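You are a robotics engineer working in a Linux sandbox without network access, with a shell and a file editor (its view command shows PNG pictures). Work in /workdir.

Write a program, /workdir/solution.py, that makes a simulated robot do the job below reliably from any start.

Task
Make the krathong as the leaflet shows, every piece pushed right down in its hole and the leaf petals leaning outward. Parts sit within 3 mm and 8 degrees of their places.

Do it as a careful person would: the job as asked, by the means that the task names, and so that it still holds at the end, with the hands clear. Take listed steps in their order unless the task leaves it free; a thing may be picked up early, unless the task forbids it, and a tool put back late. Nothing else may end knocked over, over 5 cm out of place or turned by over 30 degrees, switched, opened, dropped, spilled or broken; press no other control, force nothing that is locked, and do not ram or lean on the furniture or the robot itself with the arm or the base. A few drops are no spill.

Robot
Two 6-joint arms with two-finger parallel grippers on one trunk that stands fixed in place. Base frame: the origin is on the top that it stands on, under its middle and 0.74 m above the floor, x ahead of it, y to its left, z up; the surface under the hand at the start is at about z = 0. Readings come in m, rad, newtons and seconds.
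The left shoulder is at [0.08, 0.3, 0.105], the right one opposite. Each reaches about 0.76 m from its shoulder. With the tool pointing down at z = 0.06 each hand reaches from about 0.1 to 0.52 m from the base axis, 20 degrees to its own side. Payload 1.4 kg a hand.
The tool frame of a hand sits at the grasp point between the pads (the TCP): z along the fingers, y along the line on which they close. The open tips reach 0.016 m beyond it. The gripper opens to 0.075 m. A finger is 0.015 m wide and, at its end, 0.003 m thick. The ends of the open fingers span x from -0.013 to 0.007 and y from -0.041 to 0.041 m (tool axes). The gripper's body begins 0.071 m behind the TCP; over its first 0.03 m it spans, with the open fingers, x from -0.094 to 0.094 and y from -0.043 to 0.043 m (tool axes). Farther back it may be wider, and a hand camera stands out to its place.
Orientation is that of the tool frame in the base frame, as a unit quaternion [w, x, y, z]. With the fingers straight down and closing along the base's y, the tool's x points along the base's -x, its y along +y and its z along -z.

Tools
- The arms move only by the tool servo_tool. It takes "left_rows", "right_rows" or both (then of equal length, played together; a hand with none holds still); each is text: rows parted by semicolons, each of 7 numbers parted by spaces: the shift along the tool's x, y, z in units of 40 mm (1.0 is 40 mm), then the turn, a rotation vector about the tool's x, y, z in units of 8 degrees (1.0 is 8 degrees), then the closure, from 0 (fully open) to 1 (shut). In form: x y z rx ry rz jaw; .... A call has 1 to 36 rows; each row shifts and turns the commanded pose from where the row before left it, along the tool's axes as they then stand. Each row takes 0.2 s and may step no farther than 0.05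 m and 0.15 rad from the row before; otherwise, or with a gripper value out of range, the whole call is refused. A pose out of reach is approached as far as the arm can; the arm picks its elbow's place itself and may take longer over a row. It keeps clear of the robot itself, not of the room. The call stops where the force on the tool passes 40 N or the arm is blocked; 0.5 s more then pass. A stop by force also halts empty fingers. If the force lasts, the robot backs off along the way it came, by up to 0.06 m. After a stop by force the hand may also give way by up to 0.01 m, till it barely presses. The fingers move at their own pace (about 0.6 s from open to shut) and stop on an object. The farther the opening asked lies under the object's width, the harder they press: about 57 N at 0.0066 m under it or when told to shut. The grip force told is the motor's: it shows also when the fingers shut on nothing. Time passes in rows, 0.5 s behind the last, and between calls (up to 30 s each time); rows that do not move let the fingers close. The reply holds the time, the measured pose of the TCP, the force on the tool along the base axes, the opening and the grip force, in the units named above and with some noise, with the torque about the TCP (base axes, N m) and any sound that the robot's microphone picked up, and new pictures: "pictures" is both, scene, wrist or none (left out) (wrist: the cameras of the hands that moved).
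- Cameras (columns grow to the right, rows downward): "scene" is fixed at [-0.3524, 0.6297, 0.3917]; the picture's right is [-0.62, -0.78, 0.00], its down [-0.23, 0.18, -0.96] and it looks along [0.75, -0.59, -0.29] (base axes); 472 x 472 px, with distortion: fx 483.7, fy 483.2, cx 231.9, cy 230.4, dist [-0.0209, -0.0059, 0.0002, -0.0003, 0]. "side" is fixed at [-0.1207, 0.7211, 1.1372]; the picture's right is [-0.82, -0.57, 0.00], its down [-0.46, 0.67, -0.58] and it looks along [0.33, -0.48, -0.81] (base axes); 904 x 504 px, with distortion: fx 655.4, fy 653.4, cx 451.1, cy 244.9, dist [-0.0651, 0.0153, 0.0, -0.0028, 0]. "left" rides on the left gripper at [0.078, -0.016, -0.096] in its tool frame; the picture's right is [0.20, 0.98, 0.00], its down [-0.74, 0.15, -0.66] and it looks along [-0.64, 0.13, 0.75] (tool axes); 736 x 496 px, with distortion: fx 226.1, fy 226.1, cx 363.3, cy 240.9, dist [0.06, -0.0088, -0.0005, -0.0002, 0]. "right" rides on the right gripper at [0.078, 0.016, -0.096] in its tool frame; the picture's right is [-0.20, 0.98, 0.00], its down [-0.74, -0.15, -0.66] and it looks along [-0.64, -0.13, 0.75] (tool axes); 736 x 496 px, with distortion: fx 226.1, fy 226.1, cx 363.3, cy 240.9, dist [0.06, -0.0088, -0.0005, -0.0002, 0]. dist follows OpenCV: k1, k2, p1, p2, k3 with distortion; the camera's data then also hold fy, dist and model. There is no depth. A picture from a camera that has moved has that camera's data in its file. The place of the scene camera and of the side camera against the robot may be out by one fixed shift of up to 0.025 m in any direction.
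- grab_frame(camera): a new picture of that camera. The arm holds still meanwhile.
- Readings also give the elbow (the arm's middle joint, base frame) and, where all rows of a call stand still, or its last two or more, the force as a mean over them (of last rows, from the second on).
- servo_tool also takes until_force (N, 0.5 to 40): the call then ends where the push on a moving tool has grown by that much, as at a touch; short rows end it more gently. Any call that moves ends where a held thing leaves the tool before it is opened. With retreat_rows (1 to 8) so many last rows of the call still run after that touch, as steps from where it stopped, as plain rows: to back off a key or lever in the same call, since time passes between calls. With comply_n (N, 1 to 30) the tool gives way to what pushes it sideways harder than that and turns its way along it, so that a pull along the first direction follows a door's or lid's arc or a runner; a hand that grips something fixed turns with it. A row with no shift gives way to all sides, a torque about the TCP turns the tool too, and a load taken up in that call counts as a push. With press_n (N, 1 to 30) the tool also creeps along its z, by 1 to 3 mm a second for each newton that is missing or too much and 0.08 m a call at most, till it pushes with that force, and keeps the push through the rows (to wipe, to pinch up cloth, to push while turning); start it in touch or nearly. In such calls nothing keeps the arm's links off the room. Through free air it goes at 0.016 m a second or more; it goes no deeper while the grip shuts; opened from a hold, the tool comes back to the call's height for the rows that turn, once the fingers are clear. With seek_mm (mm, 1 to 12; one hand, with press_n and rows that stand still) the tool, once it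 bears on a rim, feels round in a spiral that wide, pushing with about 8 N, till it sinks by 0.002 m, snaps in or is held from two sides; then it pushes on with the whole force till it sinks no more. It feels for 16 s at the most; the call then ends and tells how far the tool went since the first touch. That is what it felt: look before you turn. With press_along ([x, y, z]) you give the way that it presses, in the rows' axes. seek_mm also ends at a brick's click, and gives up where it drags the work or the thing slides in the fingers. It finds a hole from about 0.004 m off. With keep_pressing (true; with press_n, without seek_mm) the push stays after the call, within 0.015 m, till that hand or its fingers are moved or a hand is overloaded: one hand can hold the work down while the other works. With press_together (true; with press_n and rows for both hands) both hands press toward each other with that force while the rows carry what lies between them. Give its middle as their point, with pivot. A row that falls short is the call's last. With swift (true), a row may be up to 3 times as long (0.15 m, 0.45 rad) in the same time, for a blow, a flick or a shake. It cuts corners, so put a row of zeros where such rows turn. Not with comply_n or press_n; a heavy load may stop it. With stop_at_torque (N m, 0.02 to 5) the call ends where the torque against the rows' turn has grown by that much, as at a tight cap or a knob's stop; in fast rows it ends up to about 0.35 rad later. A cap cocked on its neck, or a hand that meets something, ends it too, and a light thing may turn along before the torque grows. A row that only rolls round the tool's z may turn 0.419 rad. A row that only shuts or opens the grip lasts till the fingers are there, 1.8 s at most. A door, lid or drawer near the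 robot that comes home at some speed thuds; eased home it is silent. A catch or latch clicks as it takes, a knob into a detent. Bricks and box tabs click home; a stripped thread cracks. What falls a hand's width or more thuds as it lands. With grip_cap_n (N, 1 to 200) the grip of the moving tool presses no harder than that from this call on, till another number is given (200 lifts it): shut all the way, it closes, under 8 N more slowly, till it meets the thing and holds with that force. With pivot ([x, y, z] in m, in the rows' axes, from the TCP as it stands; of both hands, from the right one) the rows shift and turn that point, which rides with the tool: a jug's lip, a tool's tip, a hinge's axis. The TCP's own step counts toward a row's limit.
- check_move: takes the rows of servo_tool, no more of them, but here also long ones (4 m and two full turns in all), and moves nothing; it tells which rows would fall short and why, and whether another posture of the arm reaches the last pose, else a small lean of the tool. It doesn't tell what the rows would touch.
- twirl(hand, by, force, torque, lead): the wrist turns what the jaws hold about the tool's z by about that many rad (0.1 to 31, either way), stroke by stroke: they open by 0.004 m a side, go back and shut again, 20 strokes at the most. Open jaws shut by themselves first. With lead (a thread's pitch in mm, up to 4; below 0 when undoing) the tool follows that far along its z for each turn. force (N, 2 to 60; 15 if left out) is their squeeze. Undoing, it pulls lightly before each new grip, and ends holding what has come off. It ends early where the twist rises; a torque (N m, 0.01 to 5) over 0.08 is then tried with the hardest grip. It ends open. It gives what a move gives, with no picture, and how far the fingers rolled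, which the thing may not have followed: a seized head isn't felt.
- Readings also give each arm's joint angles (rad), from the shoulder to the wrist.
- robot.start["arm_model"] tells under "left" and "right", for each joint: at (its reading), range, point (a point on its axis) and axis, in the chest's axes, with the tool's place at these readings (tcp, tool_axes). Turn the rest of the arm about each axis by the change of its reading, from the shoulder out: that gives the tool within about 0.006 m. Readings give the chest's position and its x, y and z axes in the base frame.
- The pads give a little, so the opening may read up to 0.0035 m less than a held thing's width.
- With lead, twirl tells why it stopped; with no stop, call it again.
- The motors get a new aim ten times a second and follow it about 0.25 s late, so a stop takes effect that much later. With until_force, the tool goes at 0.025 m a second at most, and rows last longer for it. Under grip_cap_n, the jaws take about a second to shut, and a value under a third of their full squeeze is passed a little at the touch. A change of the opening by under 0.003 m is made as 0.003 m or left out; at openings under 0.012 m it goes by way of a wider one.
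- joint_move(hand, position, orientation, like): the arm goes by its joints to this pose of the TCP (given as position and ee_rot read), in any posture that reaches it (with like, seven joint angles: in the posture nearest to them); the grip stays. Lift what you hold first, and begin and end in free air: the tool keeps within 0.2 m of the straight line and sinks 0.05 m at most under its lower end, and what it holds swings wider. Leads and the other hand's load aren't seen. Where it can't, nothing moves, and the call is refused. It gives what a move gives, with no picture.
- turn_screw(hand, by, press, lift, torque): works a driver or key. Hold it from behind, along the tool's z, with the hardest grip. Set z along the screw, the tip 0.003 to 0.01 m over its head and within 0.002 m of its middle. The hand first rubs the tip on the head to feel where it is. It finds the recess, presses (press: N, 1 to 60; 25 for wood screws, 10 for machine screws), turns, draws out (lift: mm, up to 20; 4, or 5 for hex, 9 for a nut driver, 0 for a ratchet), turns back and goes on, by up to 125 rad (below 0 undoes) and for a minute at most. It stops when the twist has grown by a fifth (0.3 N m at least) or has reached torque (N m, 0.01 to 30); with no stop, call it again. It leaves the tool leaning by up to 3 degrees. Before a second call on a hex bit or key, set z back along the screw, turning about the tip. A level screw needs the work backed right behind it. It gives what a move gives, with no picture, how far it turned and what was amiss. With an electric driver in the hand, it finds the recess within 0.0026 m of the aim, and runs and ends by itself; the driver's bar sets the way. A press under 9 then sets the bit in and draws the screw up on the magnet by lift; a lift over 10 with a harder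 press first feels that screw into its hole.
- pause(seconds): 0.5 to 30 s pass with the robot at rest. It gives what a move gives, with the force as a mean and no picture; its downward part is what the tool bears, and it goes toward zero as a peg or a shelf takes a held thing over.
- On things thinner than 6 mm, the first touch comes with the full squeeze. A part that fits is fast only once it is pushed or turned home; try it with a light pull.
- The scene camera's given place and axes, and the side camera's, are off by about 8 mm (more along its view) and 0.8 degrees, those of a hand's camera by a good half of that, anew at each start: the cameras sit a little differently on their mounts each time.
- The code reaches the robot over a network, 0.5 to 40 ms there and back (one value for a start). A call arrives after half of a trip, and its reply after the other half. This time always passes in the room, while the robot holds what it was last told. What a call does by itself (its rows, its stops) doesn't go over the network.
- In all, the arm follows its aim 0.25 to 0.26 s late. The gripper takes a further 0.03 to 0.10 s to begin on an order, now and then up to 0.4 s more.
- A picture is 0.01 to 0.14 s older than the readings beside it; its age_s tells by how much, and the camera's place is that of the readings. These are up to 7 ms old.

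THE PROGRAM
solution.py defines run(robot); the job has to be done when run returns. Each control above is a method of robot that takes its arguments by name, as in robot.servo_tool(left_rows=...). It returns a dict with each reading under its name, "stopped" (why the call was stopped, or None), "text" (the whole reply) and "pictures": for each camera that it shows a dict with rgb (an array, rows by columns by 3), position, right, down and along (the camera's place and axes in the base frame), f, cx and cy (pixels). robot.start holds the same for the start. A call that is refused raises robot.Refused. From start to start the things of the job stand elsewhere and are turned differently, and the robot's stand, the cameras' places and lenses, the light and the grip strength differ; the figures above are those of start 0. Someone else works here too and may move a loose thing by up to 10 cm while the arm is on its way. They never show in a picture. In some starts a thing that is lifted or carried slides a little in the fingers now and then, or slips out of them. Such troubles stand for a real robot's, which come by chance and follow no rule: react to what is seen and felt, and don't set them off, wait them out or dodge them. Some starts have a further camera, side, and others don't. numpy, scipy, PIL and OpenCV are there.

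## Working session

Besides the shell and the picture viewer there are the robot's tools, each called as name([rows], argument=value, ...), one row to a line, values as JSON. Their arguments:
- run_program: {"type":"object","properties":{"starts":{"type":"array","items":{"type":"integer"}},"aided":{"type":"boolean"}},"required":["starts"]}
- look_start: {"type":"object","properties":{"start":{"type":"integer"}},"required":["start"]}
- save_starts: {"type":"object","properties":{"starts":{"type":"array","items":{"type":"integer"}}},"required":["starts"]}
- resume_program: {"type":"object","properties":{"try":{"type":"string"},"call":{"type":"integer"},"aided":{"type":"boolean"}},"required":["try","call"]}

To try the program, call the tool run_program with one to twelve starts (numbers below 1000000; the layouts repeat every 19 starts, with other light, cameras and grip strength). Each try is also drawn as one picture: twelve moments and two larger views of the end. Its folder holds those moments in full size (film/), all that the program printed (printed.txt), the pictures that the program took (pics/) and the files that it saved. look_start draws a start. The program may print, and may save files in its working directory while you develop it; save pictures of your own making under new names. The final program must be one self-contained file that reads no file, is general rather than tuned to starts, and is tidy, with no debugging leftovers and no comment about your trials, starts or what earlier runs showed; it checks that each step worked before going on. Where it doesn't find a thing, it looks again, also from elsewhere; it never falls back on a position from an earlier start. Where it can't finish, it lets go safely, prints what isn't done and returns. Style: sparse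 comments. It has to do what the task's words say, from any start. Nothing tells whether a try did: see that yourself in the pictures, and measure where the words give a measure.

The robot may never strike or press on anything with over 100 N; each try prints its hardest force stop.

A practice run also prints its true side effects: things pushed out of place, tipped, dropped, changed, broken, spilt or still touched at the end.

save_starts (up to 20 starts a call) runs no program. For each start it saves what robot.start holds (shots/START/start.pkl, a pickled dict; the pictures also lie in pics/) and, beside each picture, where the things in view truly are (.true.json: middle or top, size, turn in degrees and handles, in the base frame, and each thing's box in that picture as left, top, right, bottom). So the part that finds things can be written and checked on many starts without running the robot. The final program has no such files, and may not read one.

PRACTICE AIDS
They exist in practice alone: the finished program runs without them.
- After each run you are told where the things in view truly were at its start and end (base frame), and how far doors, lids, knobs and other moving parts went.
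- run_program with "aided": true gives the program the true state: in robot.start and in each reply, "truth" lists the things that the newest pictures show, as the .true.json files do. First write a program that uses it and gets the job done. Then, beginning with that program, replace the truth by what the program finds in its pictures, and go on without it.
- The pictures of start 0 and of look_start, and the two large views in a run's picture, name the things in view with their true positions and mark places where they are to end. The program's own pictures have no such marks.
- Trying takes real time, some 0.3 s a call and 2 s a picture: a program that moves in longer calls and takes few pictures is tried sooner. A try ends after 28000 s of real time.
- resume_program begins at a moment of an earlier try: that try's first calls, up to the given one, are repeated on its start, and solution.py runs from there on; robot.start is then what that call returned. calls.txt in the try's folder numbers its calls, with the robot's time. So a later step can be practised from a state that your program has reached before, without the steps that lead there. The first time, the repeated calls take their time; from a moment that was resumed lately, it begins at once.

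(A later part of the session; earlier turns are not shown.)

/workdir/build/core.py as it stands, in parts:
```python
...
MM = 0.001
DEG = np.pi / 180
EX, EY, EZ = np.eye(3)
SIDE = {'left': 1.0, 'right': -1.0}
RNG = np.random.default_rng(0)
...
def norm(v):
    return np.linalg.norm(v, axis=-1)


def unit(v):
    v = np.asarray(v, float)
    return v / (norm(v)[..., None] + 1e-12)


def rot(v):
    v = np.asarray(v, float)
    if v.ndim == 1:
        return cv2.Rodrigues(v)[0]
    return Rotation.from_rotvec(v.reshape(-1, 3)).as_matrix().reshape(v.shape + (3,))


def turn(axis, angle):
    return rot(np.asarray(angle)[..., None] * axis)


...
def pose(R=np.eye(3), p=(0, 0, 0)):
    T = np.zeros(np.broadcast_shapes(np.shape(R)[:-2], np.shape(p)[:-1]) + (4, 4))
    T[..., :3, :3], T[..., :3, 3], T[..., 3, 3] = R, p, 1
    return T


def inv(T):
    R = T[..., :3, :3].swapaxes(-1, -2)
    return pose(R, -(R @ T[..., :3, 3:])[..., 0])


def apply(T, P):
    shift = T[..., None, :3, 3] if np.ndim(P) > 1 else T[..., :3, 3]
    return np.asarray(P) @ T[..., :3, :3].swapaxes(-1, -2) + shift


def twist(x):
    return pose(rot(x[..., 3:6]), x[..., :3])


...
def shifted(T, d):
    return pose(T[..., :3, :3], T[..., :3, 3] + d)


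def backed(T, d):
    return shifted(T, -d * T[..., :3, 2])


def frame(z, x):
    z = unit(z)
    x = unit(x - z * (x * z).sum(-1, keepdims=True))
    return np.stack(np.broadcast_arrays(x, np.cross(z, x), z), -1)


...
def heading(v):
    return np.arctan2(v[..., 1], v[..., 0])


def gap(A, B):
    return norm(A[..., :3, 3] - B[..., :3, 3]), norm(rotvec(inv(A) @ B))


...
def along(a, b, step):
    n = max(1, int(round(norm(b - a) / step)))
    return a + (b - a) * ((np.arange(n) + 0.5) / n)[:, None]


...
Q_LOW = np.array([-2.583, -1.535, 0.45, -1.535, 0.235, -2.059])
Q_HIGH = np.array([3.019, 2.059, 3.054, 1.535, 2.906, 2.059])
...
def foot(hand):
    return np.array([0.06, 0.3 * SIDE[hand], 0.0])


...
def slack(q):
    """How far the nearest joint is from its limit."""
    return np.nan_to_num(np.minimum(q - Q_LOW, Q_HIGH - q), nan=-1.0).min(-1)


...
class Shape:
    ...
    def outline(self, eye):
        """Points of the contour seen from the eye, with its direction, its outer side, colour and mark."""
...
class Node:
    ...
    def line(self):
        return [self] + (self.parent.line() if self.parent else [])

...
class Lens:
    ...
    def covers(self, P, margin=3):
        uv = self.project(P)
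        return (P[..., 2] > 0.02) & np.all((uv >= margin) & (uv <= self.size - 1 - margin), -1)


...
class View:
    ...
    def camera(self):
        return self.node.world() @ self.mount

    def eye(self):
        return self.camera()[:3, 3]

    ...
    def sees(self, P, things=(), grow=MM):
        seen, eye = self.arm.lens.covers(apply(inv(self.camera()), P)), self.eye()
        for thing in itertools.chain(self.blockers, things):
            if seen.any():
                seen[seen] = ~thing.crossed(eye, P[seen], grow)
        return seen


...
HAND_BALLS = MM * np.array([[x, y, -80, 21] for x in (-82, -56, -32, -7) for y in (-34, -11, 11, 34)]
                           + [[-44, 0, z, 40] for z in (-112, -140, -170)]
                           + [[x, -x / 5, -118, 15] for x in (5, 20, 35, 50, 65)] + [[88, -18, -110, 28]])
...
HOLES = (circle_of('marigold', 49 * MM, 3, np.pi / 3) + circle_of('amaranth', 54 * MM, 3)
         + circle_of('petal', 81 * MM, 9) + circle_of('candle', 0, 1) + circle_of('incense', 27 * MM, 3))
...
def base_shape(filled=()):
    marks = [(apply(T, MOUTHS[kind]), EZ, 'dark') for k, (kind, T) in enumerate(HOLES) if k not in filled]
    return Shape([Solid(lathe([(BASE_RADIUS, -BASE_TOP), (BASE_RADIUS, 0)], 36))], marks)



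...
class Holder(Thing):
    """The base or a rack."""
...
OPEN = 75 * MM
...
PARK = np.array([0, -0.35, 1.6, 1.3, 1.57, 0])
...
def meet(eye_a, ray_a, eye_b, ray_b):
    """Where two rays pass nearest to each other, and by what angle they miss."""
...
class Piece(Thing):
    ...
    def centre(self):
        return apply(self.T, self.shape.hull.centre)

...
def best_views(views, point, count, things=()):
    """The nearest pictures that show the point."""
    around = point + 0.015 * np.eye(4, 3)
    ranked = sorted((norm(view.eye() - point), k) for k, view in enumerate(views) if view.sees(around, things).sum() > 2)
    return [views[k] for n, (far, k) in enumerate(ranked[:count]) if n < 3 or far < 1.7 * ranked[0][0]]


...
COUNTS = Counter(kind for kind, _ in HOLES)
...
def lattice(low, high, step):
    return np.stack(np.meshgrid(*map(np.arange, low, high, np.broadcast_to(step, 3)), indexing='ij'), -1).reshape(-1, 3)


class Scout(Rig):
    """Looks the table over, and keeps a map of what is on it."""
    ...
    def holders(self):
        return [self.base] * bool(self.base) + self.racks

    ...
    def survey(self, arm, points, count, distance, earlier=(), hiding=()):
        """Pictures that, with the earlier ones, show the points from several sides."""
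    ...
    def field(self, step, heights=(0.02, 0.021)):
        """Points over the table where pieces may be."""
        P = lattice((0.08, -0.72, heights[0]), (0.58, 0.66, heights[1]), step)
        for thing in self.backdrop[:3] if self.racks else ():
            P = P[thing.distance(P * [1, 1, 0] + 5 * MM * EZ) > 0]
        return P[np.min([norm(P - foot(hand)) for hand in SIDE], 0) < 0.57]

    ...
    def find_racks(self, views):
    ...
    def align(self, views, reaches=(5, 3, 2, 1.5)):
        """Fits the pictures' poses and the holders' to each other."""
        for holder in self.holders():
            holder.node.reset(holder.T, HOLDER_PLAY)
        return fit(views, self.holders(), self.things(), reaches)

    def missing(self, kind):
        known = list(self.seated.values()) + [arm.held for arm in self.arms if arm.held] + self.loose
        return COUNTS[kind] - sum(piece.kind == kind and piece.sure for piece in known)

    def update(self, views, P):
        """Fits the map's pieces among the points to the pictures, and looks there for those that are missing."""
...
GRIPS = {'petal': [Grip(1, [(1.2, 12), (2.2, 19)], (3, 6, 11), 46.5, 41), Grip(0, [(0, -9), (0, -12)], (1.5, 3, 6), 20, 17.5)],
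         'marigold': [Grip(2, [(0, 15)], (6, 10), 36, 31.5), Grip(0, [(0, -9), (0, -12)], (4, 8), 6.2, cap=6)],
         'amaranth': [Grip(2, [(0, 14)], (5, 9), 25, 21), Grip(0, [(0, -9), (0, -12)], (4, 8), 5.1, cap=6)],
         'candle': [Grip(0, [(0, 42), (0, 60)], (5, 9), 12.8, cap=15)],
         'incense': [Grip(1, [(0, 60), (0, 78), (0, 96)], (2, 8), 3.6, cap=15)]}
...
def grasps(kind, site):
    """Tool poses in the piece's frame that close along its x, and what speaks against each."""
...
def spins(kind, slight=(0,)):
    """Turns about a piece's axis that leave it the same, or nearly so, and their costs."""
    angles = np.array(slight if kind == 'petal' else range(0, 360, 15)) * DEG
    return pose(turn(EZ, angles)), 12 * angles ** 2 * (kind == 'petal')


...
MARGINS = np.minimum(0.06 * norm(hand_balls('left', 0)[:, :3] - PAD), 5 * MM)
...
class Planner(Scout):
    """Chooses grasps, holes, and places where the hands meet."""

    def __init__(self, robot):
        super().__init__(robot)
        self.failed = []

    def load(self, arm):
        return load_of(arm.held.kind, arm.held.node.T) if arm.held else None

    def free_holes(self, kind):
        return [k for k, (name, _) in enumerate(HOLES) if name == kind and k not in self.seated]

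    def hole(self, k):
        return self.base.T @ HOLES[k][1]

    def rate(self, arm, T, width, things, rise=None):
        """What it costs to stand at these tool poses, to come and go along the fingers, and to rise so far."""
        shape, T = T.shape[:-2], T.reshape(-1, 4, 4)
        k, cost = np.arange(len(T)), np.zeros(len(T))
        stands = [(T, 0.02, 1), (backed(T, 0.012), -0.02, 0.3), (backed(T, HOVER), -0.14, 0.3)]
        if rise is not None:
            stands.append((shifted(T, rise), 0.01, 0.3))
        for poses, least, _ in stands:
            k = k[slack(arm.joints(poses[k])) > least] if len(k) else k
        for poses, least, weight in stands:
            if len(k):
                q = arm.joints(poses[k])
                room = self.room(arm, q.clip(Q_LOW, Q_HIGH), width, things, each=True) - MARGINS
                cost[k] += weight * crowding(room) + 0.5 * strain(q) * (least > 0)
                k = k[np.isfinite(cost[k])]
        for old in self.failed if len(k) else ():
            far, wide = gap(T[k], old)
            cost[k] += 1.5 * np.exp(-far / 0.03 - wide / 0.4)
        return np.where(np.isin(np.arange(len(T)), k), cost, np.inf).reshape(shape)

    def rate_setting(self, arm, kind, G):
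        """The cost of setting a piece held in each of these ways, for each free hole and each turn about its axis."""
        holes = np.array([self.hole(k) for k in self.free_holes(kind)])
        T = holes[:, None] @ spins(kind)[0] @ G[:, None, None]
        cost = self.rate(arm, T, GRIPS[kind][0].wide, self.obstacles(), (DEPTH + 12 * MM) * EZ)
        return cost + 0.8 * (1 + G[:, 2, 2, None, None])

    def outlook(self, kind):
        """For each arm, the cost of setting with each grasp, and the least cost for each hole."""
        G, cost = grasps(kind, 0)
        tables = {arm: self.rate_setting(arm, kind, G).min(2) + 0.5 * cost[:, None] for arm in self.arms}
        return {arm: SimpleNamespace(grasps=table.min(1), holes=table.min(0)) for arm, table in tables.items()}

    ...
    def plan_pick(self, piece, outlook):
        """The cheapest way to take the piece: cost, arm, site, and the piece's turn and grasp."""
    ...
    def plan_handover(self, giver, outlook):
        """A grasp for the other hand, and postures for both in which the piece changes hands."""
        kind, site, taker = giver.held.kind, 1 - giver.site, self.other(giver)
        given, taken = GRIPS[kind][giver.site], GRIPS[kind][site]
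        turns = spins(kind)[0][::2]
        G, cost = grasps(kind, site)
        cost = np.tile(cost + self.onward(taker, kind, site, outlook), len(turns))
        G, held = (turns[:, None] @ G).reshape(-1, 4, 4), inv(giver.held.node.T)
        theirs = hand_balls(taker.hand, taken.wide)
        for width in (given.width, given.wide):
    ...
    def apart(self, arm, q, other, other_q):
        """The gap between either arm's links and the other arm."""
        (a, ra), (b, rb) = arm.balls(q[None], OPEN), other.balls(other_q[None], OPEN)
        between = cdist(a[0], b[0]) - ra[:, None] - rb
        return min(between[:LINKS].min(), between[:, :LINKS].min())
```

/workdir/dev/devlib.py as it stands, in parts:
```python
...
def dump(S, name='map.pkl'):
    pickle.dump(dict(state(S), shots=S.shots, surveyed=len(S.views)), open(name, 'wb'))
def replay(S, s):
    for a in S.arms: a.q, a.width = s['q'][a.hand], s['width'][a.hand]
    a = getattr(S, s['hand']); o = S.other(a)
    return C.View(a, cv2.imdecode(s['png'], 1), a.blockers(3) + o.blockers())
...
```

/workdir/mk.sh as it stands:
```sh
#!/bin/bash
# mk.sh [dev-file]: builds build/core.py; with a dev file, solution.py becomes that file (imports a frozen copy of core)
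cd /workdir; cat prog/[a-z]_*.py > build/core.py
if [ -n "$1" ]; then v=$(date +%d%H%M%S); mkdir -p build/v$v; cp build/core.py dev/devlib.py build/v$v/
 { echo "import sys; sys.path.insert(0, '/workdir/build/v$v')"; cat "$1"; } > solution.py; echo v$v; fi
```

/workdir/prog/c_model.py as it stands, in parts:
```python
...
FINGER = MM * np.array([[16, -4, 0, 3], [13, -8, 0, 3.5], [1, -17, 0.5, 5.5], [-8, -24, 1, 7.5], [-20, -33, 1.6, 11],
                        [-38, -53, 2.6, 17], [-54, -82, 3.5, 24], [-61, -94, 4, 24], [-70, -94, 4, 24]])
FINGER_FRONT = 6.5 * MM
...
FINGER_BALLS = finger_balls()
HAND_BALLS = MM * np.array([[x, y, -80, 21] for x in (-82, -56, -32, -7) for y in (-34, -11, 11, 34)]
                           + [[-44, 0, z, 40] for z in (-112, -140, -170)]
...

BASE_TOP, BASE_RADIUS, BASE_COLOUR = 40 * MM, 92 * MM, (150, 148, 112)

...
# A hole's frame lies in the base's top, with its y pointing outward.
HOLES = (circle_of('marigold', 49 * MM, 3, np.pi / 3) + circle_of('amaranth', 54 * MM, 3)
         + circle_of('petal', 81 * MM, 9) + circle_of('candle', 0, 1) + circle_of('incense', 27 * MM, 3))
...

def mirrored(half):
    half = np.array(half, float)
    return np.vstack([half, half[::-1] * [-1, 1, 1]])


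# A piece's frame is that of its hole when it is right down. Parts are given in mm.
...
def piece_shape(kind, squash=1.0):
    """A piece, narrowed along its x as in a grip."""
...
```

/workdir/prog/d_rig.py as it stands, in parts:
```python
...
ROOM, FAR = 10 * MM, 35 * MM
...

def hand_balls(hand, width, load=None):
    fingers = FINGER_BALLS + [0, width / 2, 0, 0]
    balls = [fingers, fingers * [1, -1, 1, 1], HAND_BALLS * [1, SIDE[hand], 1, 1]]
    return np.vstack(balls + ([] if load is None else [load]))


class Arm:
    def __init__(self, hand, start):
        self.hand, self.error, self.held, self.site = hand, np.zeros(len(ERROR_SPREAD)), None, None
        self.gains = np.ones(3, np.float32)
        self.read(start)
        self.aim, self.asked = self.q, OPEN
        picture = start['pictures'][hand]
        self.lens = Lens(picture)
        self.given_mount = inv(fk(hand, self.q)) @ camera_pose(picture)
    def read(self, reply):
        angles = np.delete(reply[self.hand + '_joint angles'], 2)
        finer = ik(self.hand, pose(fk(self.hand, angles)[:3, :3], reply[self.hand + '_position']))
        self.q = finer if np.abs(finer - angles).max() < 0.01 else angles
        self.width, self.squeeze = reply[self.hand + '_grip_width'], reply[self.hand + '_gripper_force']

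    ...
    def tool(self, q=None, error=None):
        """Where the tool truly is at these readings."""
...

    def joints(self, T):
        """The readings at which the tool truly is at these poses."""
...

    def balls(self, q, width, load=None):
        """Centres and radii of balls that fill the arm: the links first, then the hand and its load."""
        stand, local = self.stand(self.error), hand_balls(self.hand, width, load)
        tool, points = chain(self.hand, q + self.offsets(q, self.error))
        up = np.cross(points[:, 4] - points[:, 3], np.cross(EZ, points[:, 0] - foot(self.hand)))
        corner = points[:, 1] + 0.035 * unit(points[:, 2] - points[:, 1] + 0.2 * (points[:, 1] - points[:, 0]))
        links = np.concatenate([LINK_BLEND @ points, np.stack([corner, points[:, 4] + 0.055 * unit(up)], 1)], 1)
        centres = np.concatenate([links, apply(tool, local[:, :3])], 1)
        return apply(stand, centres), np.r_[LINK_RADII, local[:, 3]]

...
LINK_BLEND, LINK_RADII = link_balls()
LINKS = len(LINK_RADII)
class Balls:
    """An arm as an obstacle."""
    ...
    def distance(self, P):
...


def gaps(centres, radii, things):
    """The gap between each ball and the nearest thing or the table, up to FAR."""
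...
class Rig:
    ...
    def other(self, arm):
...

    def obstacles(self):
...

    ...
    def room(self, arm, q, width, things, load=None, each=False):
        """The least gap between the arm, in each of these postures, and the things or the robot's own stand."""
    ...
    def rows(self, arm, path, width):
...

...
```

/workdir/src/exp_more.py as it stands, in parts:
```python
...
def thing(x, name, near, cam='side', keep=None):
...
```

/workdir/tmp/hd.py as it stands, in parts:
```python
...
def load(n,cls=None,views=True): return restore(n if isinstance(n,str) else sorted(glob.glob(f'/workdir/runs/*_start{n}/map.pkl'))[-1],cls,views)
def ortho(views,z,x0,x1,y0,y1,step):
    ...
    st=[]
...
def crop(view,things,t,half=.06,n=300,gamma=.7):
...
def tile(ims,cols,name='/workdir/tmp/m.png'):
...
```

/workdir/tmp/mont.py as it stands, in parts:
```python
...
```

```bash
cd /workdir/tmp; cat > t23.py <<'E'
# maps for the old survey data
from hd import *
import os
for n in map(int,sys.argv[1:]):
    d=pickle.load(open(sorted(glob.glob(f'/workdir/runs/*_start{n}/survey.pkl'))[-1],'rb'))
    class R: start=d['start']
    S=Scout(R());L,E,V=pickle.load(open(f'full{n}.pkl','rb'));S.robot=R()
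    for a,e in zip(S.arms,E): a.error,a.gains=e,d['gains'][a.hand]
    S.base=Holder(base_shape(),HOLES,L[0]);S.shots=d['shots'];S.views=[replay(S,s) for s in d['shots']]
    S.find_racks(S.views);S.align(S.views,(8,4,2,1.5));S.update(S.views,S.field((5*MM,5*MM,6*MM),(4*MM,.07)))
    for a in S.arms: a.q=a.aim=PARK;a.width=OPEN
    os.makedirs(f'/workdir/runs/000_start{n}',exist_ok=True);dump(S,f'/workdir/runs/000_start{n}/map.pkl');print(n,[int(S.missing(k)) for k in COUNTS],len(S.loose),flush=True)
E
export OMP_NUM_THREADS=1 OPENBLAS_NUM_THREADS=1; python t23.py 0 1 2 3 5 > o1.txt 2>&1 & python t23.py 7 10 13 14 15 > o2.txt 2>&1; wait; cat o1.txt o2.txt | tr '\n' ';'
cat > t22.py <<'E'
from hd import *
def lean(G): return round(np.degrees(np.arctan2(G[1,2],-G[2,2])))
def why(S,p):
    out=''
    for arm in S.arms:
      for site,grip in enumerate(GRIPS[p.kind]):
        T=(p.T@spins(p.kind,(0,-8,8,-18,18))[0][:,None]@grasps(p.kind,site)[0]).reshape(-1,4,4);q=arm.joints(T);k=slack(q)>.02
        if k.any():
            ob=S.obstacles(p);r=(S.room(arm,q[k],grip.wide,ob,each=True)-MARGINS).min(1);b=r.argmax()
            each=[(S.room(arm,q[k][b:b+1],grip.wide,o,each=True)-MARGINS).min() for o in [[]]+[[o] for o in ob]]
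            w=int(np.argmin(each));name='self/table' if w==0 else getattr(ob[w-1],'kind',None) or (['pole','pole','plate','plate','post','basket','leaflet','base','rackL','rackR'])[w-1]
            out+=' [%s%d n=%d %.1f %s]'%(arm.hand[0],site,k.sum(),r[b]*1e3,name)
    return out
if __name__=='__main__':
 for n in map(int,sys.argv[1:]):
  S=load(n,Planner,False);t0=time.time();line=''
  for kind in COUNTS:
    O=S.outlook(kind)
    while any(p.kind==kind for p in S.loose):
      B=[S.plan_pick(p,O) for p in S.loose if p.kind==kind];b=min(B,key=lambda b:b.cost)
      if b.cost>99:
        for p in S.loose:
          if p.kind==kind: line+='\n     NONE %s %s tilt %d q%.2f'%(kind,p.centre[:2].round(2),np.degrees(np.arccos(p.T[2,2].clip(-1,1))),p.quality)+why(S,p)
        S.loose=[p for p in S.loose if p.kind!=kind];break
      S.loose.remove(b.piece)
      if b.cost>3.5 or (kind!='petal' and b.cost>1.5): line+=' %s(%d)%s%d:%d=%.1f'%(kind[0],np.degrees(np.arccos(b.piece.T[2,2].clip(-1,1))),b.arm.hand[0].upper(),b.site,lean(b.G),b.cost)
    for k in S.free_holes(kind): S.seated[k]=Piece(kind,S.hole(k))
  print(n,'%.0fs'%(time.time()-t0),line,flush=True)
E
python t22.py 0 1 2 3 4 5 6 7 8 9 > o1.txt 2>&1 & python t22.py 10 11 12 13 14 15 16 17 18 > o2.txt 2>&1; wait; cat o1.txt o2.txt
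```

```text
0 [0, 0, 1, 0, 0] 19;1 [0, 0, 0, 0, 0] 19;2 [0, 0, 0, 0, 0] 19;3 [0, 0, 2, 0, 0] 18;5 [0, 0, 1, 0, 0] 19;7 [0, 0, 1, 0, 0] 19;10 [0, 0, 0, 0, 0] 19;13 [0, 0, 1, 0, 0] 19;14 [0, 0, 0, 0, 0] 19;15 [0, 0, 0, 0, 0] 19;0 10s 
     NONE amaranth [ 0.46 -0.33] tilt 1 q0.65 [l0 n=21 -60.9 self/table] [l1 n=4 -128.2 self/table] [r0 n=366 -14.9 incense] [r1 n=18 -34.4 self/table] p(118)L1:-82=5.7
     NONE petal [0.13 0.36] tilt 77 q0.90 [l0 n=627 -16.4 rackL] [l1 n=264 -10.1 rackL] [r0 n=55 -54.7 self/table]
1 9s  p(95)L1:-98=4.1 p(93)L1:-90=4.5
2 9s  m(85)R1:80=2.5
3 9s  m(85)L1:80=2.6 m(55)R0:90=4.5 p(77)L0:75=5.6 p(69)L0:112=5.8 p(86)L1:90=6.0
4 8s 
     NONE amaranth [ 0.42 -0.26] tilt 1 q0.75 [l0 n=86 -16.0 rackR] [l1 n=9 -125.9 self/table] [r0 n=391 -6.3 candle] [r1 n=24 -37.0 rackR]
     NONE petal [0.27 0.23] tilt 77 q0.89 [l0 n=466 -3.5 rackL] [l1 n=486 -3.7 rackL] [r0 n=274 -3.4 rackL]
     NONE petal [0.14 0.35] tilt 85 q0.86 [l0 n=740 -10.7 self/table] [l1 n=290 -7.7 rackL]
5 7s  m(179)R1:180=2.4 p(77)L0:75=4.8 p(86)L0:-45=5.4
6 8s 
     NONE petal [0.2  0.34] tilt 92 q0.86 [l0 n=368 -4.4 rackL] [l1 n=503 -14.2 self/table]
7 9s  p(95)L1:-75=6.2
     NONE petal [0.53 0.26] tilt 83 q0.86 [l0 n=63 -11.5 leaflet] [l1 n=198 -2.1 leaflet] [r1 n=230 -23.0 rackL]
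     NONE petal [0.41 0.24] tilt 78 q0.85 [l0 n=246 -2.7 rackL] [l1 n=397 -3.0 rackL] [r0 n=23 -93.1 self/table]
8 8s  m(94)R1:130=2.7 p(105)L1:-128=3.8 p(55)L0:90=4.3
9 8s 
10 8s 
11 11s  a(91)R0:90=4.6 p(77)L1:60=4.0
     NONE petal [0.17 0.25] tilt 79 q0.89 [l0 n=718 -7.0 self/table] [l1 n=446 -1.4 rackL] [r0 n=278 -3.4 rackL]
12 9s  m(94)R1:130=2.6
13 9s  p(65)L0:-30=3.9
     NONE petal [0.3  0.06] tilt 84 q0.84 [l0 n=501 -12.9 base] [l1 n=48 -4.7 base] [r0 n=546 -13.6 base] [r1 n=120 -4.9 base]
     NONE petal [0.35 0.2 ] tilt 77 q0.80 [l0 n=712 -4.7 rackL] [l1 n=297 -2.9 petal] [r0 n=268 -4.8 rackL]
     NONE petal [0.35 0.26] tilt 78 q0.77 [l0 n=760 -3.0 rackL] [l1 n=151 -3.8 rackL] [r0 n=251 -5.2 rackL]
14 7s  a(78)R0:110=4.9
     NONE amaranth [ 0.46 -0.27] tilt 1 q0.61 [l0 n=68 -23.1 incense] [l1 n=12 -128.1 self/table] [r0 n=369 -4.7 incense] [r1 n=20 -36.9 basket] p(58)L0:90=4.3
15 9s  a(92)R1:90=2.8
     NONE petal [0.19 0.28] tilt 49 q0.82 [l0 n=601 -2.4 rackL] [l1 n=136 -41.5 self/table]
16 7s  m(179)R1:180=2.4 p(77)L0:90=4.7
17 10s  p(77)L0:90=4.8
18 9s  p(81)R1:75=3.5
     NONE petal [0.14 0.31] tilt 78 q0.82 [l0 n=769 -14.6 self/table] [l1 n=376 -7.9 self/table] [r0 n=278 -2.9 rackL]
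```

```bash
cd /workdir/tmp; cat > t24.py <<'E'
from hd import *
def zoom(S,c,h=.1,N=300):
    st=2*h/N;V=best_views(S.views,np.array([*c,.02]),5);im=ortho(V,.012,c[0]-h,c[0]+h,c[1]-h,c[1]+h,st)[:N,:N].copy();px=lambda P:np.int32(np.c_[(c[1]+h-P[:,1])/st,(c[0]+h-P[:,0])/st])
    im=np.uint8(255*(im/255.)**.75)
    for t in S.obstacles():
        for so in t.shape.solids:
            P=apply(t.T,so.points)
            if t in S.backdrop and abs(t.T[2,2])<.99: P=P[so.points[:,2]>-.01]
            cv2.polylines(im,[cv2.convexHull(px(P))],True,(255,255,0) if getattr(t,'sure',True) else (0,0,255),1)
    cv2.circle(im,tuple(px(foot('left')[None])[0]),int(.042/st),(0,255,255));return im
if __name__=='__main__':
  ims=[]
  for n,c in eval(sys.argv[1]):
    S=load(n);im=zoom(S,c);cv2.putText(im,str(n),(5,18),0,.6,(255,255,255),2);ims.append(im)
  tile(ims,5)
E
python t24.py "[(0,(.46,-.33)),(4,(.42,-.26)),(14,(.46,-.27)),(0,(.13,.36)),(4,(.14,.35)),(18,(.14,.31)),(11,(.17,.25)),(6,(.2,.34)),(15,(.19,.28)),(4,(.27,.23)),(7,(.53,.26)),(7,(.41,.24)),(13,(.3,.06)),(13,(.35,.23)),(3,(.2,.1))]"
```

```text
(no output)
```

View /workdir/tmp/m.png

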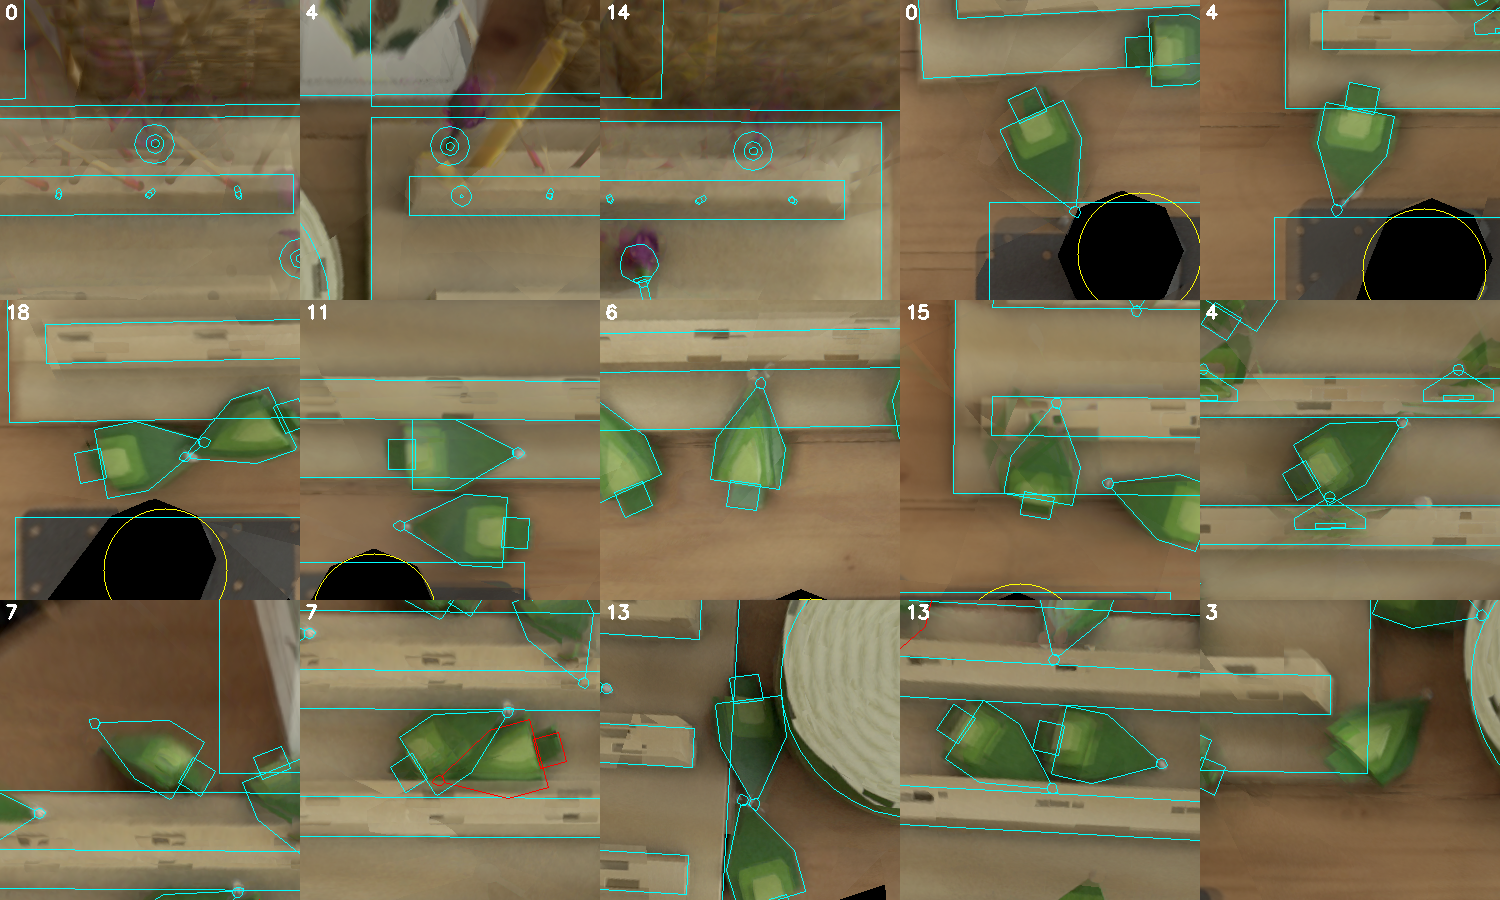

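```bash
cd /workdir/tmp; cat > t25.py <<'E'
from hd import *
C_=[]
for n in (4,16,6,8,9,11,12,17,18):
    S=load(n)
    for v,s in zip(S.views,S.shots):
        o=S.other(v.arm);T=o.tool(s['q'][o.hand]);c=apply(T,[0,0,-.08]);d=v.eye()-c
        if o.lens.covers(apply(inv(v.camera()),c[None]),60)[0] and v.sees(c[None]+.12*unit(d))[0]: C_.append((norm(d)/abs(unit(d)@T[:3,1]),n,crop(v,[],c,.16,500,.45),v,T,c,o))
C_.sort(key=lambda c:c[0]);ims=[]
for d,n,im,v,T,c,o in C_[:3]:
    B=hand_balls(o.hand,OPEN);Cc=v.camera();dd=c-Cc[:3,3];R=frame(dd,np.cross(dd,EZ+[1e-3,0,0]));p=(apply(T,B[:,:3])-Cc[:3,3])@R;ff=norm(dd)*499/2/.16
    for a,r in list(zip(p,B[:,3]))[-len(HAND_BALLS):]: cv2.circle(im,tuple(np.int32(a[:2]/a[2]*ff+249.5)),int(r/a[2]*ff),(0,255,255),1)
    ims.append(im);print(n,d)
tile(ims,3)
E
python t25.py
```

```text
9 0.3282523842080893
16 0.33144753620027034
11 0.34661997738635025
```

View /workdir/tmp/m.png

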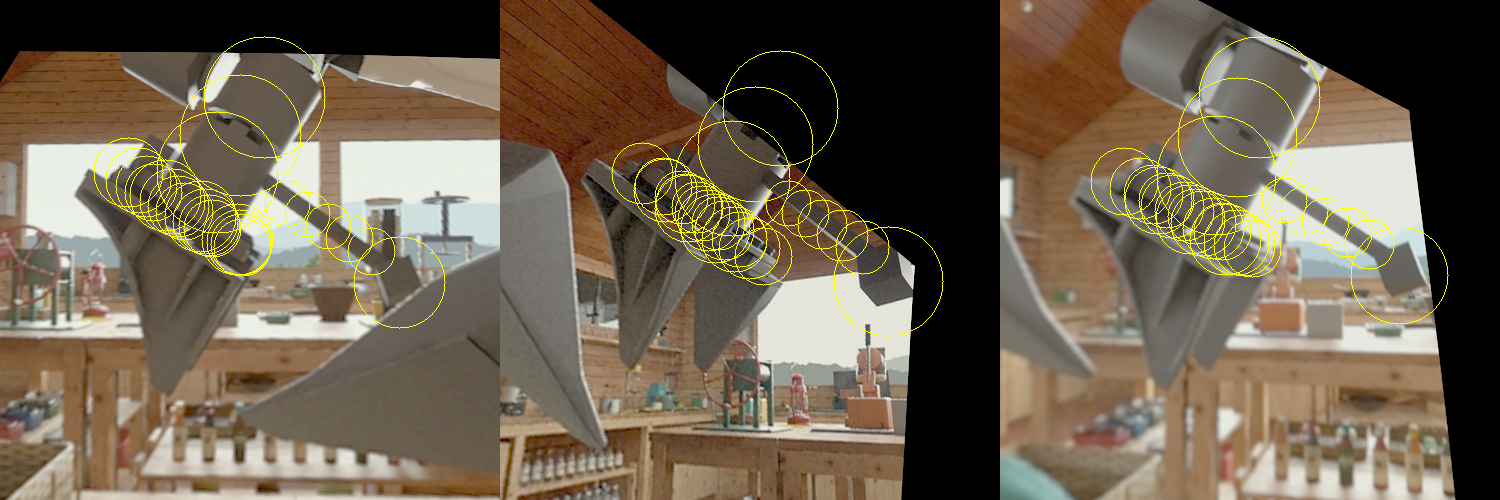

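```bash
cd /workdir; python - <<'E'
s=open('prog/c_model.py').read()
i=s.index("HAND_BALLS = ");j=s.index("BASE_TOP, BASE_RADIUS")
s=s[:i]+'''BODY_BALLS = MM * np.array([[x, y, -79, 13] for x in range(-86, 0, 16) for y in range(-36, 37, 18)]
                           + [[-44, 0, z, 35] for z in range(-112, -180, -22)]
                           + [[x, -x / 5, -118, 10] for x in range(-5, 70, 12)] + [[88, -18, -110, 24]])


def hand_balls(hand, width, load=None):
    """Balls that fill a hand and its load, for one opening or many."""
    fixed = np.vstack([BODY_BALLS * [1, SIDE[hand], 1, 1]] + ([] if load is None else [load]))
    finger = FINGER_BALLS + np.multiply.outer(width, [[0, 0.5, 0, 0]])
    return np.concatenate([finger, finger * [1, -1, 1, 1], np.broadcast_to(fixed, np.shape(width) + fixed.shape)], -2)


'''+s[j:]
s=s.replace("marks)\n\n\n\ndef mirrored","marks)\n\n\ndef mirrored")
open('prog/c_model.py','w').write(s)
s=open('prog/d_rig.py').read()
i=s.index("def hand_balls");j=s.index("class Arm:")
s=s[:i]+s[j:]
s=s.replace("apply(tool, local[:, :3])], 1)\n        return apply(stand, centres), np.r_[LINK_RADII, local[:, 3]]","apply(tool, local[..., :3])], 1)\n        return apply(stand, centres), np.r_[LINK_RADII, hand_balls(self.hand, 0, load)[:, 3]]")
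open('prog/d_rig.py','w').write(s)
E
cat > prog/h_plan.py <<'E'


# ---------------------------------------------------------------- ways to hold a piece

class Grip:
    """A part that is taken by its sides: their ends in y and z, its width and the opening to ask, in mm."""

    def __init__(self, start, end, width, tight=0.0, cap=200):
        self.width, self.tight, self.cap = width * MM, tight * MM, cap
        self.wide = max(self.width + 8 * MM, 18 * MM)
        self.line = along(MM * np.array([0, *start]), MM * np.array([0, *end]), 1.5 * MM)


# The first grip of a kind is the one to set it with; the second is for handing it over.
# Leaves and blossoms are soft, so the jaws stop a little under their width.
GRIPS = {'petal': [Grip((0.2, 2), (2.8, 26), 46.5, 41), Grip((0, -16), (0, 0), 20, 17.5)],
         'marigold': [Grip((0, 12), (0, 18), 36, 31.5), Grip((0, -16), (0, 0), 6.2, cap=6)],
         'amaranth': [Grip((0, 11), (0, 17), 25, 21), Grip((0, -16), (0, -1), 5.1, cap=6)],
         'candle': [Grip((0, 44), (0, 56), 12.8, cap=15)], 'incense': [Grip((0, 66), (0, 80), 3.6, cap=15)]}
PAD = np.array([-0.5 * MM, 0, FINGER[0, 0]])
HOVER, DEPTH = 40 * MM, 17 * MM
HANDOVER, HOPELESS = 2.0, 7.0
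# The farther a part of the hand is from its tips, the more room it wants.
MARGINS = np.minimum(0.06 * norm(hand_balls('left', 0)[:, :3] - PAD), 5 * MM)


def beyond(excess):
    """A cost that rises steeply past a limit."""
    return 3 * np.maximum(excess, 0) / MM


def crowding(room, weight=1.0):
    near = np.exp(-(room - MARGINS).clip(-5 * MM) / (2.5 * MM)).sum(-1)
    return weight * np.log1p(0.1 * near) + beyond(-(room - 0.3 * MARGINS).min(-1) - 0.7 * MM)


def strain(q, least=0.03):
    return 0.5 * np.exp(-(slack(q) - least).clip(0) / 0.08) + 60 * (least - slack(q)).clip(0)


def ball_gaps(balls, T, thing):
    P = apply(T, balls[..., :3])
    return thing.distance(P.reshape(-1, 3)).reshape(P.shape[:2]) - balls[..., 3]


def in_pads(P):
    """How far points in the tool's frame lie inside the pads' outline."""
    x, z = P[..., 0], P[..., 2]
    back = np.interp(-z, -FINGER[:, 0], FINGER[:, 1])
    return np.min([FINGER[0, 0] - z, FINGER_FRONT - x, 0.8 * (x - back), z + 0.03], 0)


def grasp_cost(kind, site, G, width):
    """What speaks against tool poses G in the piece's frame, closing along its x from this opening."""
    grip, shape, back = GRIPS[kind][site], piece_shape(kind), inv(G)
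    hold = np.min([np.sort(in_pads(apply(back, grip.line + s * grip.width / 2 * EX)))[:, -3:].mean(1) for s in (-1, 1)], 0)
    free = ball_gaps(hand_balls('left', width), G, shape).min(1)
    wider = shape.rows[np.abs(shape.rows[:, 0, 0]) > grip.width / 2 + MM, 0]
    foul = in_pads(apply(back, wider)).max(1, initial=-1.0)
    aside, askew = apply(back, grip.line.mean(0))[:, 1], 1 - G[:, 0, 1] ** 2
    return (1.2 * np.exp(-hold.clip(0) / (2.5 * MM)) + beyond(MM - hold) + 2 * np.exp(-free.clip(0) / (1.5 * MM))
            + beyond(MM - free) + 2 * np.exp(foul.clip(None, 0) / (1.5 * MM)) + beyond(foul + MM)
            + 9 * askew + (aside / (6 * MM)) ** 2)


@functools.lru_cache(None)
def grasps(kind, site):
    """Square grasps from all sides, each at the best place on the part, and their costs."""
    grip = GRIPS[kind][site]
    leans = np.arange(-180, 180, 7.5) if kind == 'petal' else np.arange(0, 181, 10.0)
    leans = leans[np.abs(leans) < (181 if site else 115)] * DEG
    depth, face, lean = map(np.ravel, np.meshgrid(MM * np.array([2.5, 5, 9]), (1, -1), leans))
    R = turn(EX, lean) @ frame(-EZ, face[:, None] * EY)
    G = pose(R, grip.line[:, None] - (R @ (PAD - depth[:, None] * EZ)[..., None])[..., 0])
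    cost = np.array([grasp_cost(kind, site, each, grip.wide) for each in G])
    cost += (norm(grip.line - grip.line.mean(0))[:, None] / 0.025) ** 2
    G, cost = G[cost.argmin(0), np.arange(len(R))], cost.min(0)
    return G[cost < 3], cost[cost < 3]


def spins(kind):
    """Turns about a piece's axis that leave it the same."""
    return pose(turn(EZ, DEG * np.arange(0, 1 if kind == 'petal' else 360, 15)))


def squared(kind, G):
    """Tool poses in the frame of a round piece, with that frame turned so that they close along its x."""
    if kind == 'petal':
        return G
    closing = G[..., :3, 1] * np.where(np.cross(G[..., :3, 1], G[..., :3, 2])[..., 2:] * G[..., :1, 0] * 0 > 0, -1, 1)
    G = pose(turn(EZ, -heading(closing))) @ G
    return pose(turn(EZ, np.pi * (G[..., 1, 2] < 0))) @ G


@functools.lru_cache(None)
def piece_balls(kind):
    balls = []
    for solid in piece_shape(kind).solids:
        P = lattice(solid.points.min(0), solid.points.max(0), MM)
        inside = -solid.distance(P)
        while (inside > 0).any():
            k = inside.argmax()
            balls.append([*P[k], inside[k] + MM])
            inside[norm(P - P[k]) < inside[k] + 6 * MM] = 0
    return np.array(balls)


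def load_of(kind, T):
    balls = piece_balls(kind)
    return np.c_[apply(T, balls[:, :3]), balls[:, 3]]


class Planner(Scout):
    """Chooses grasps, holes, and places where the hands meet."""

    def __init__(self, robot):
        super().__init__(robot)
        self.failed = []

    def load(self, arm):
        return load_of(arm.held.kind, arm.held.node.T) if arm.held else None

    def free_holes(self, kind):
        return [k for k, (name, _) in enumerate(HOLES) if name == kind and k not in self.seated]

    def hole(self, k):
        return self.base.T @ HOLES[k][1]

    def in_hole(self, piece):
        tip = apply(piece.T, -12 * MM * EZ)[None]
        return piece.T[2, 2] > 0.9 and any(holder.distance(tip)[0] < -2 * MM for holder in self.holders())

    def rate(self, arm, T, width, things, rise=None, limit=HOPELESS):
        """What it costs to stand at these tool poses, to come and go along the fingers, and to rise so far."""
        shape, T = T.shape[:-2], T.reshape(-1, 4, 4)
        stands = [(T, 0.03, 1), (backed(T, 0.012), -0.02, 0.3), (backed(T, HOVER), -0.14, 0.3)]
        stands += [] if rise is None else [(shifted(T, rise), 0.01, 0.3)]
        cost, postures, width = np.zeros(len(T)), [], np.broadcast_to(width, len(T))
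        for poses, least, weight in stands:
            postures.append(arm.joints(poses))
            cost += strain(postures[-1], least) * (0.4 + 0.6 * weight)
        for q, (_, _, weight) in zip(postures, stands):
            k = cost < limit
            if k.any():
                cost[k] += crowding(self.room(arm, q[k].clip(Q_LOW, Q_HIGH), width[k], things, each=True), weight)
        for old in self.failed:
            far, wide = gap(T, old)
            cost += 1.5 * np.exp(-far / 0.03 - wide / 0.4)
        return np.where(cost < limit, cost, np.inf).reshape(shape)

    def rate_setting(self, arm, kind, G):
        """The cost of setting a piece held in each of these ways, for each free hole and each turn about its axis."""
        holes = np.array([self.hole(k) for k in self.free_holes(kind)])
        T = holes[:, None] @ spins(kind) @ G[:, None, None]
        cost = self.rate(arm, T, GRIPS[kind][0].wide, self.obstacles(), (DEPTH + 12 * MM) * EZ, 3.5)
        return cost + 0.8 * (1 + G[:, 2, 2, None, None])

    def outlook(self, kind):
        """For each arm, the least cost of setting with each square grasp, and in each hole."""
        G, cost = grasps(kind, 0)
        tables = {arm: self.rate_setting(arm, kind, G).min(2) + 0.5 * cost[:, None] for arm in self.arms}
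        return {arm: SimpleNamespace(grasps=table.min(1), holes=table.min(0)) for arm, table in tables.items()}

    def onward(self, arm, kind, site, outlook):
        """What is still to pay once this arm has the piece, for each square grasp of the site."""
        own, other = outlook[arm].grasps, outlook[self.other(arm)].grasps
        if site:
            return np.full(len(grasps(kind, site)[0]), min(HANDOVER + other.min(), 4 * HANDOVER))
        return np.minimum(own, min(2 * HANDOVER + own.min() if len(GRIPS[kind]) > 1 else np.inf, 3.5 * HANDOVER))

    def plan_pick(self, piece, arm, site, outlook, rounds):
        """The best way for this arm to take the piece at this site: square grasps first, then small changes to them."""
        kind, others = piece.kind, self.obstacles(piece)
        grip, square = GRIPS[kind][site], grasps(kind, site)[0]
        onward = self.onward(arm, kind, site, outlook)
        rise = (DEPTH + 3 * MM) * piece.T[:3, 2] if self.in_hole(piece) else None
        weights = np.array([1, 1, 1, 40])

        def judge(T, width):
            cost = self.rate(arm, T, width, others, rise, 90)
            k = np.flatnonzero(np.isfinite(cost))
            G = squared(kind, inv(piece.T) @ T[k])
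            cost[k] += grasp_cost(kind, site, G, width[k]) if len(k) else 0
            total = cost.copy()
            total[k] += onward[cdist((G * weights).reshape(-1, 16), (square * weights).reshape(-1, 16)).argmin(1)]
            return cost, total

        T = (piece.T @ spins(kind)[:, None] @ square).reshape(-1, 4, 4)
        width = np.full(len(T), grip.wide)
        cost, total = judge(T, width)
        for scale in np.geomspace(1.5, 0.25, rounds):
            best = np.argsort(total)[:24]
            k = np.repeat(best[np.isfinite(total[best])], 16)
            if not len(k):
                break
            moves = scale * RNG.normal(size=(len(k), 6)) * np.repeat([1.5 * MM, 7 * DEG], 3) * (RNG.random((len(k), 6)) < 0.6)
            moves[::16] = 0
            T = T[k] @ pose(p=PAD) @ twist(moves) @ pose(p=-PAD)
            width = (width[k] + moves[:, 1] * RNG.normal(0, 2, len(k))).clip(max(grip.width + 3 * MM, 14 * MM), grip.wide + 8 * MM)
            cost, total = judge(T, width)
            keep = total.reshape(-1, 16).argmin(1) + np.arange(0, len(k), 16)
            T, width, cost, total = T[keep], width[keep], cost[keep], total[keep]
        k = total.argmin()
        lifted = load_of(kind, shifted(piece.T, 8 * MM * EZ))
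        covered = gaps(lifted[:, :3], lifted[:, 3], [other for other in self.loose if other is not piece]).min() < -MM
        return SimpleNamespace(piece=piece, arm=arm, site=site, G=inv(piece.T) @ T[k], width=width[k], risk=cost[k],
                               cost=total[k] + 3 * covered + 3 * (not piece.sure))

    def choose(self, kind):
        """The cheapest way to take one of the loose pieces of a kind; None if there is no safe one."""
        outlook = self.outlook(kind)
        rough = [self.plan_pick(piece, arm, site, outlook, 0) for piece in self.loose if piece.kind == kind
                 for arm in self.arms for site in range(len(GRIPS[kind]))]
        best = None
        for plan in sorted((plan for plan in rough if np.isfinite(plan.cost)), key=lambda plan: plan.cost):
            if best and plan.cost - 0.9 * plan.risk > best.cost or best and best.risk < 2.2:
                continue
            plan = self.plan_pick(plan.piece, plan.arm, plan.site, outlook, 4 if plan.risk < 2 else 12)
            if plan.risk < HOPELESS and (not best or plan.cost < best.cost):
                best = plan
        return best

    def plan_handover(self, giver):
        """A grasp for the other hand, and postures for both in which the piece changes hands."""
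        kind, site, taker = giver.held.kind, 1 - giver.site, self.other(giver)
        given, taken = GRIPS[kind][giver.site], GRIPS[kind][site]
        turns = spins(kind)[::2]
        G, cost = grasps(kind, site)
        cost = np.tile(cost + self.onward(taker, kind, site, self.outlook(kind)), len(turns))
        G, held = (turns[:, None] @ G).reshape(-1, 4, 4), inv(giver.held.node.T)
        for width, back in itertools.product((given.width, given.wide), (0, 0.015)):
            ours = hand_balls(giver.hand, width)
            ours = Balls(apply(held, ours[:, :3]), ours[:, 3] + 2 * MM)
            cost += crowding(ball_gaps(hand_balls(taker.hand, taken.wide), backed(G, back), ours) - MARGINS, 0.4)
        count = 8000
        places = pose(rot(unit(RNG.normal(size=(count, 3))) * np.pi * RNG.random((count, 1)) ** 0.4),
                      RNG.uniform((0.17, -0.22, 0.1), (0.45, 0.22, 0.24), (count, 3)))

        def ease(arm, grasp):
            return sum(strain(arm.joints(places @ backed(grasp, back)), 0.1) for back in (0, HOVER))

        price = 6 * places[:, 2, 3] + (norm((places - self.base.T)[:, :2, 3]) < 0.12) + ease(giver, held)
        places, price, obstacles = places[price < 3.5], price[price < 3.5], self.obstacles()
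        for k in np.argsort(cost)[:40]:
            total = price + ease(taker, G[k])
            for n in np.argsort(total)[:15]:
                ours, theirs = (arm.joints(np.array([backed(places[n] @ T, back) for back in (0, HOVER)]))
                                for arm, T in ((giver, held), (taker, G[k])))
                if (cost[k] < HOPELESS + 3 and total[n] < 4
                        and self.room(giver, ours, given.wide, obstacles, self.load(giver)).min() > 2 * ROOM
                        and self.room(taker, theirs, taken.wide, obstacles).min() > 2 * ROOM
                        and self.apart(giver, ours[0], taker, theirs[0]) > 2.5 * ROOM):
                    return SimpleNamespace(site=site, G=G[k], giver=ours[0], taker=theirs[1], cost=cost[k])
        return None

    def apart(self, arm, q, other, other_q):
        """The gap between either arm's links and the other arm."""
        (a, ra), (b, rb) = arm.balls(q[None], OPEN), other.balls(other_q[None], OPEN)
        between = cdist(a[0], b[0]) - ra[:, None] - rb
        return min(between[:LINKS].min(), between[:, :LINKS].min())
E
python - <<'E'
s=open('/workdir/prog/h_plan.py').read()
i=s.index("    closing = G[");j=s.index("    return pose(turn(EZ, np.pi * (G")
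s=s[:i]+"    G = pose(turn(EZ, -heading(G[..., :3, 1]))) @ G\n"+s[j:]
open('/workdir/prog/h_plan.py','w').write(s)
E
cat > tmp/t22.py <<'E'
from hd import *
def lean(G): return round(np.degrees(np.arccos(-G[2,2])))
def tilt(p): return np.degrees(np.arccos(p.T[2,2].clip(-1,1)))
def why(S,b):
    ob=S.obstacles(b.piece);q=b.arm.joints(b.piece.T@b.G)[None]
    each=[(S.room(b.arm,q,b.width,o,each=True)-.3*MARGINS).min() for o in [[]]+[[o] for o in ob]]
    w=int(np.argmin(each));G=squared(b.piece.kind,b.G)
    return '%.1f %s sl%.2f sk%d g%.1f'%(each[w]*1e3,'self/table' if w==0 else getattr(ob[w-1],'kind',None) or (['pole','pole','plate','plate','post','basket','leaflet','base','rackL','rackR'])[w-1],slack(q)[0],np.degrees(np.arccos(abs(G[0,1]))),grasp_cost(b.piece.kind,b.site,G[None],b.width)[0])
def say(S,b): return ' [%s(%d) %s%d:%d %.1f/%.1f %s]'%(b.piece.kind[0],tilt(b.piece),b.arm.hand[0].upper(),b.site,lean(b.G),b.risk,b.cost,why(S,b))
if __name__=='__main__':
 for n in map(int,sys.argv[1:]):
  S=load(n,Planner,False);t0=time.time();line=''
  for kind in COUNTS:
    while any(p.kind==kind for p in S.loose):
      b=S.choose(kind)
      if not b:
        O=S.outlook(kind)
        for p in S.loose:
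          if p.kind==kind: line+='\n     NONE %s'%p.centre[:2].round(2)+say(S,min((S.plan_pick(p,a,s,O,12) for a in S.arms for s in range(len(GRIPS[kind]))),key=lambda b:b.risk))
        S.loose=[p for p in S.loose if p.kind!=kind];break
      if b.risk>3 or b.cost>6: line+=say(S,b)
      S.loose.remove(b.piece)
    for k in S.free_holes(kind): S.seated[k]=Piece(kind,S.hole(k))
  print(n,'%.0fs'%(time.time()-t0),line,flush=True)
E
./mk.sh; cd tmp; export OMP_NUM_THREADS=1 OPENBLAS_NUM_THREADS=1; python t22.py 0 1 2 3 4 5 6 7 8 9 > o1.txt 2>&1 & python t22.py 10 11 12 13 14 15 16 17 18 > o2.txt 2>&1; wait; cat o1.txt o2.txt
```

```text
0 28s 
     NONE [0.13 0.36] [p(77) L1:95 16.0/18.1 -4.3 self/table sl0.50 sk10 g2.7]
1 29s 
2 24s 
3 28s  [p(69) L0:95 2.0/6.1 -0.6 rackL sl0.34 sk3 g0.7]
4 27s  [p(77) L0:90 2.8/7.0 -0.7 rackL sl0.68 sk16 g1.7] [p(85) L1:80 3.9/6.1 -0.6 rackL sl0.51 sk18 g3.1]
5 28s 
6 27s  [p(92) L0:75 3.0/7.1 -0.5 rackL sl0.48 sk14 g1.7]
7 31s  [p(95) L1:68 0.9/6.1 2.5 rackL sl0.75 sk0 g0.5] [p(78) L0:119 2.1/6.3 -0.5 rackL sl0.64 sk9 g1.1]
     NONE [0.53 0.26] [p(83) L0:112 inf/inf -278.1 self/table sl-0.86 sk0 g0.5]
8 27s 
     NONE [0.5  0.15] [p(105) L0:112 inf/inf nan self/table sl-1.00 sk0 g0.5]
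9 26s 
10 27s 
11 32s 
12 25s 
13 31s  [p(77) L1:46 3.2/5.4 -0.7 petal sl0.32 sk0 g2.2] [p(78) L0:60 2.5/6.6 -0.6 rackL sl0.75 sk9 g1.3] [p(84) R1:85 6.3/8.4 -1.1 rackL sl0.19 sk18 g3.5]
14 27s 
15 32s 
16 25s 
17 29s 
18 29s 
```

```bash
cd /workdir/tmp; cat > t26.py <<'E'
from t22 import *
S=load(8,Planner,False);p=min(S.loose,key=lambda p:norm(p.centre[:2]-[.5,.15]));O=S.outlook('petal');print(p.T,p.quality)
for site in (0,1):
    T=p.T@grasps('petal',site)[0];q=S.left.joints(T);print((slack(q)>0).sum(),np.sort(S.rate(S.left,T,.03,S.obstacles(p),None,1e4))[:5]);print(say(S,S.plan_pick(p,S.left,site,O,12)))
E
python t26.py
```

```text
[[ 0.94  0.28 -0.19  0.5 ]
 [-0.1  -0.31 -0.95  0.17]
 [-0.33  0.91 -0.26  0.01]
 [ 0.    0.    0.    1.  ]] 0.8208777201968589
0 [2204.62 2232.33 2249.62 2357.34 2385.55]
 [p(105) L0:112 inf/inf nan self/table sl-1.00 sk0 g0.5]
0 [1581.6  1600.59 1618.31 1795.24 1819.04]
 [p(105) L1:180 inf/inf nan self/table sl-1.00 sk0 g0.3]
```

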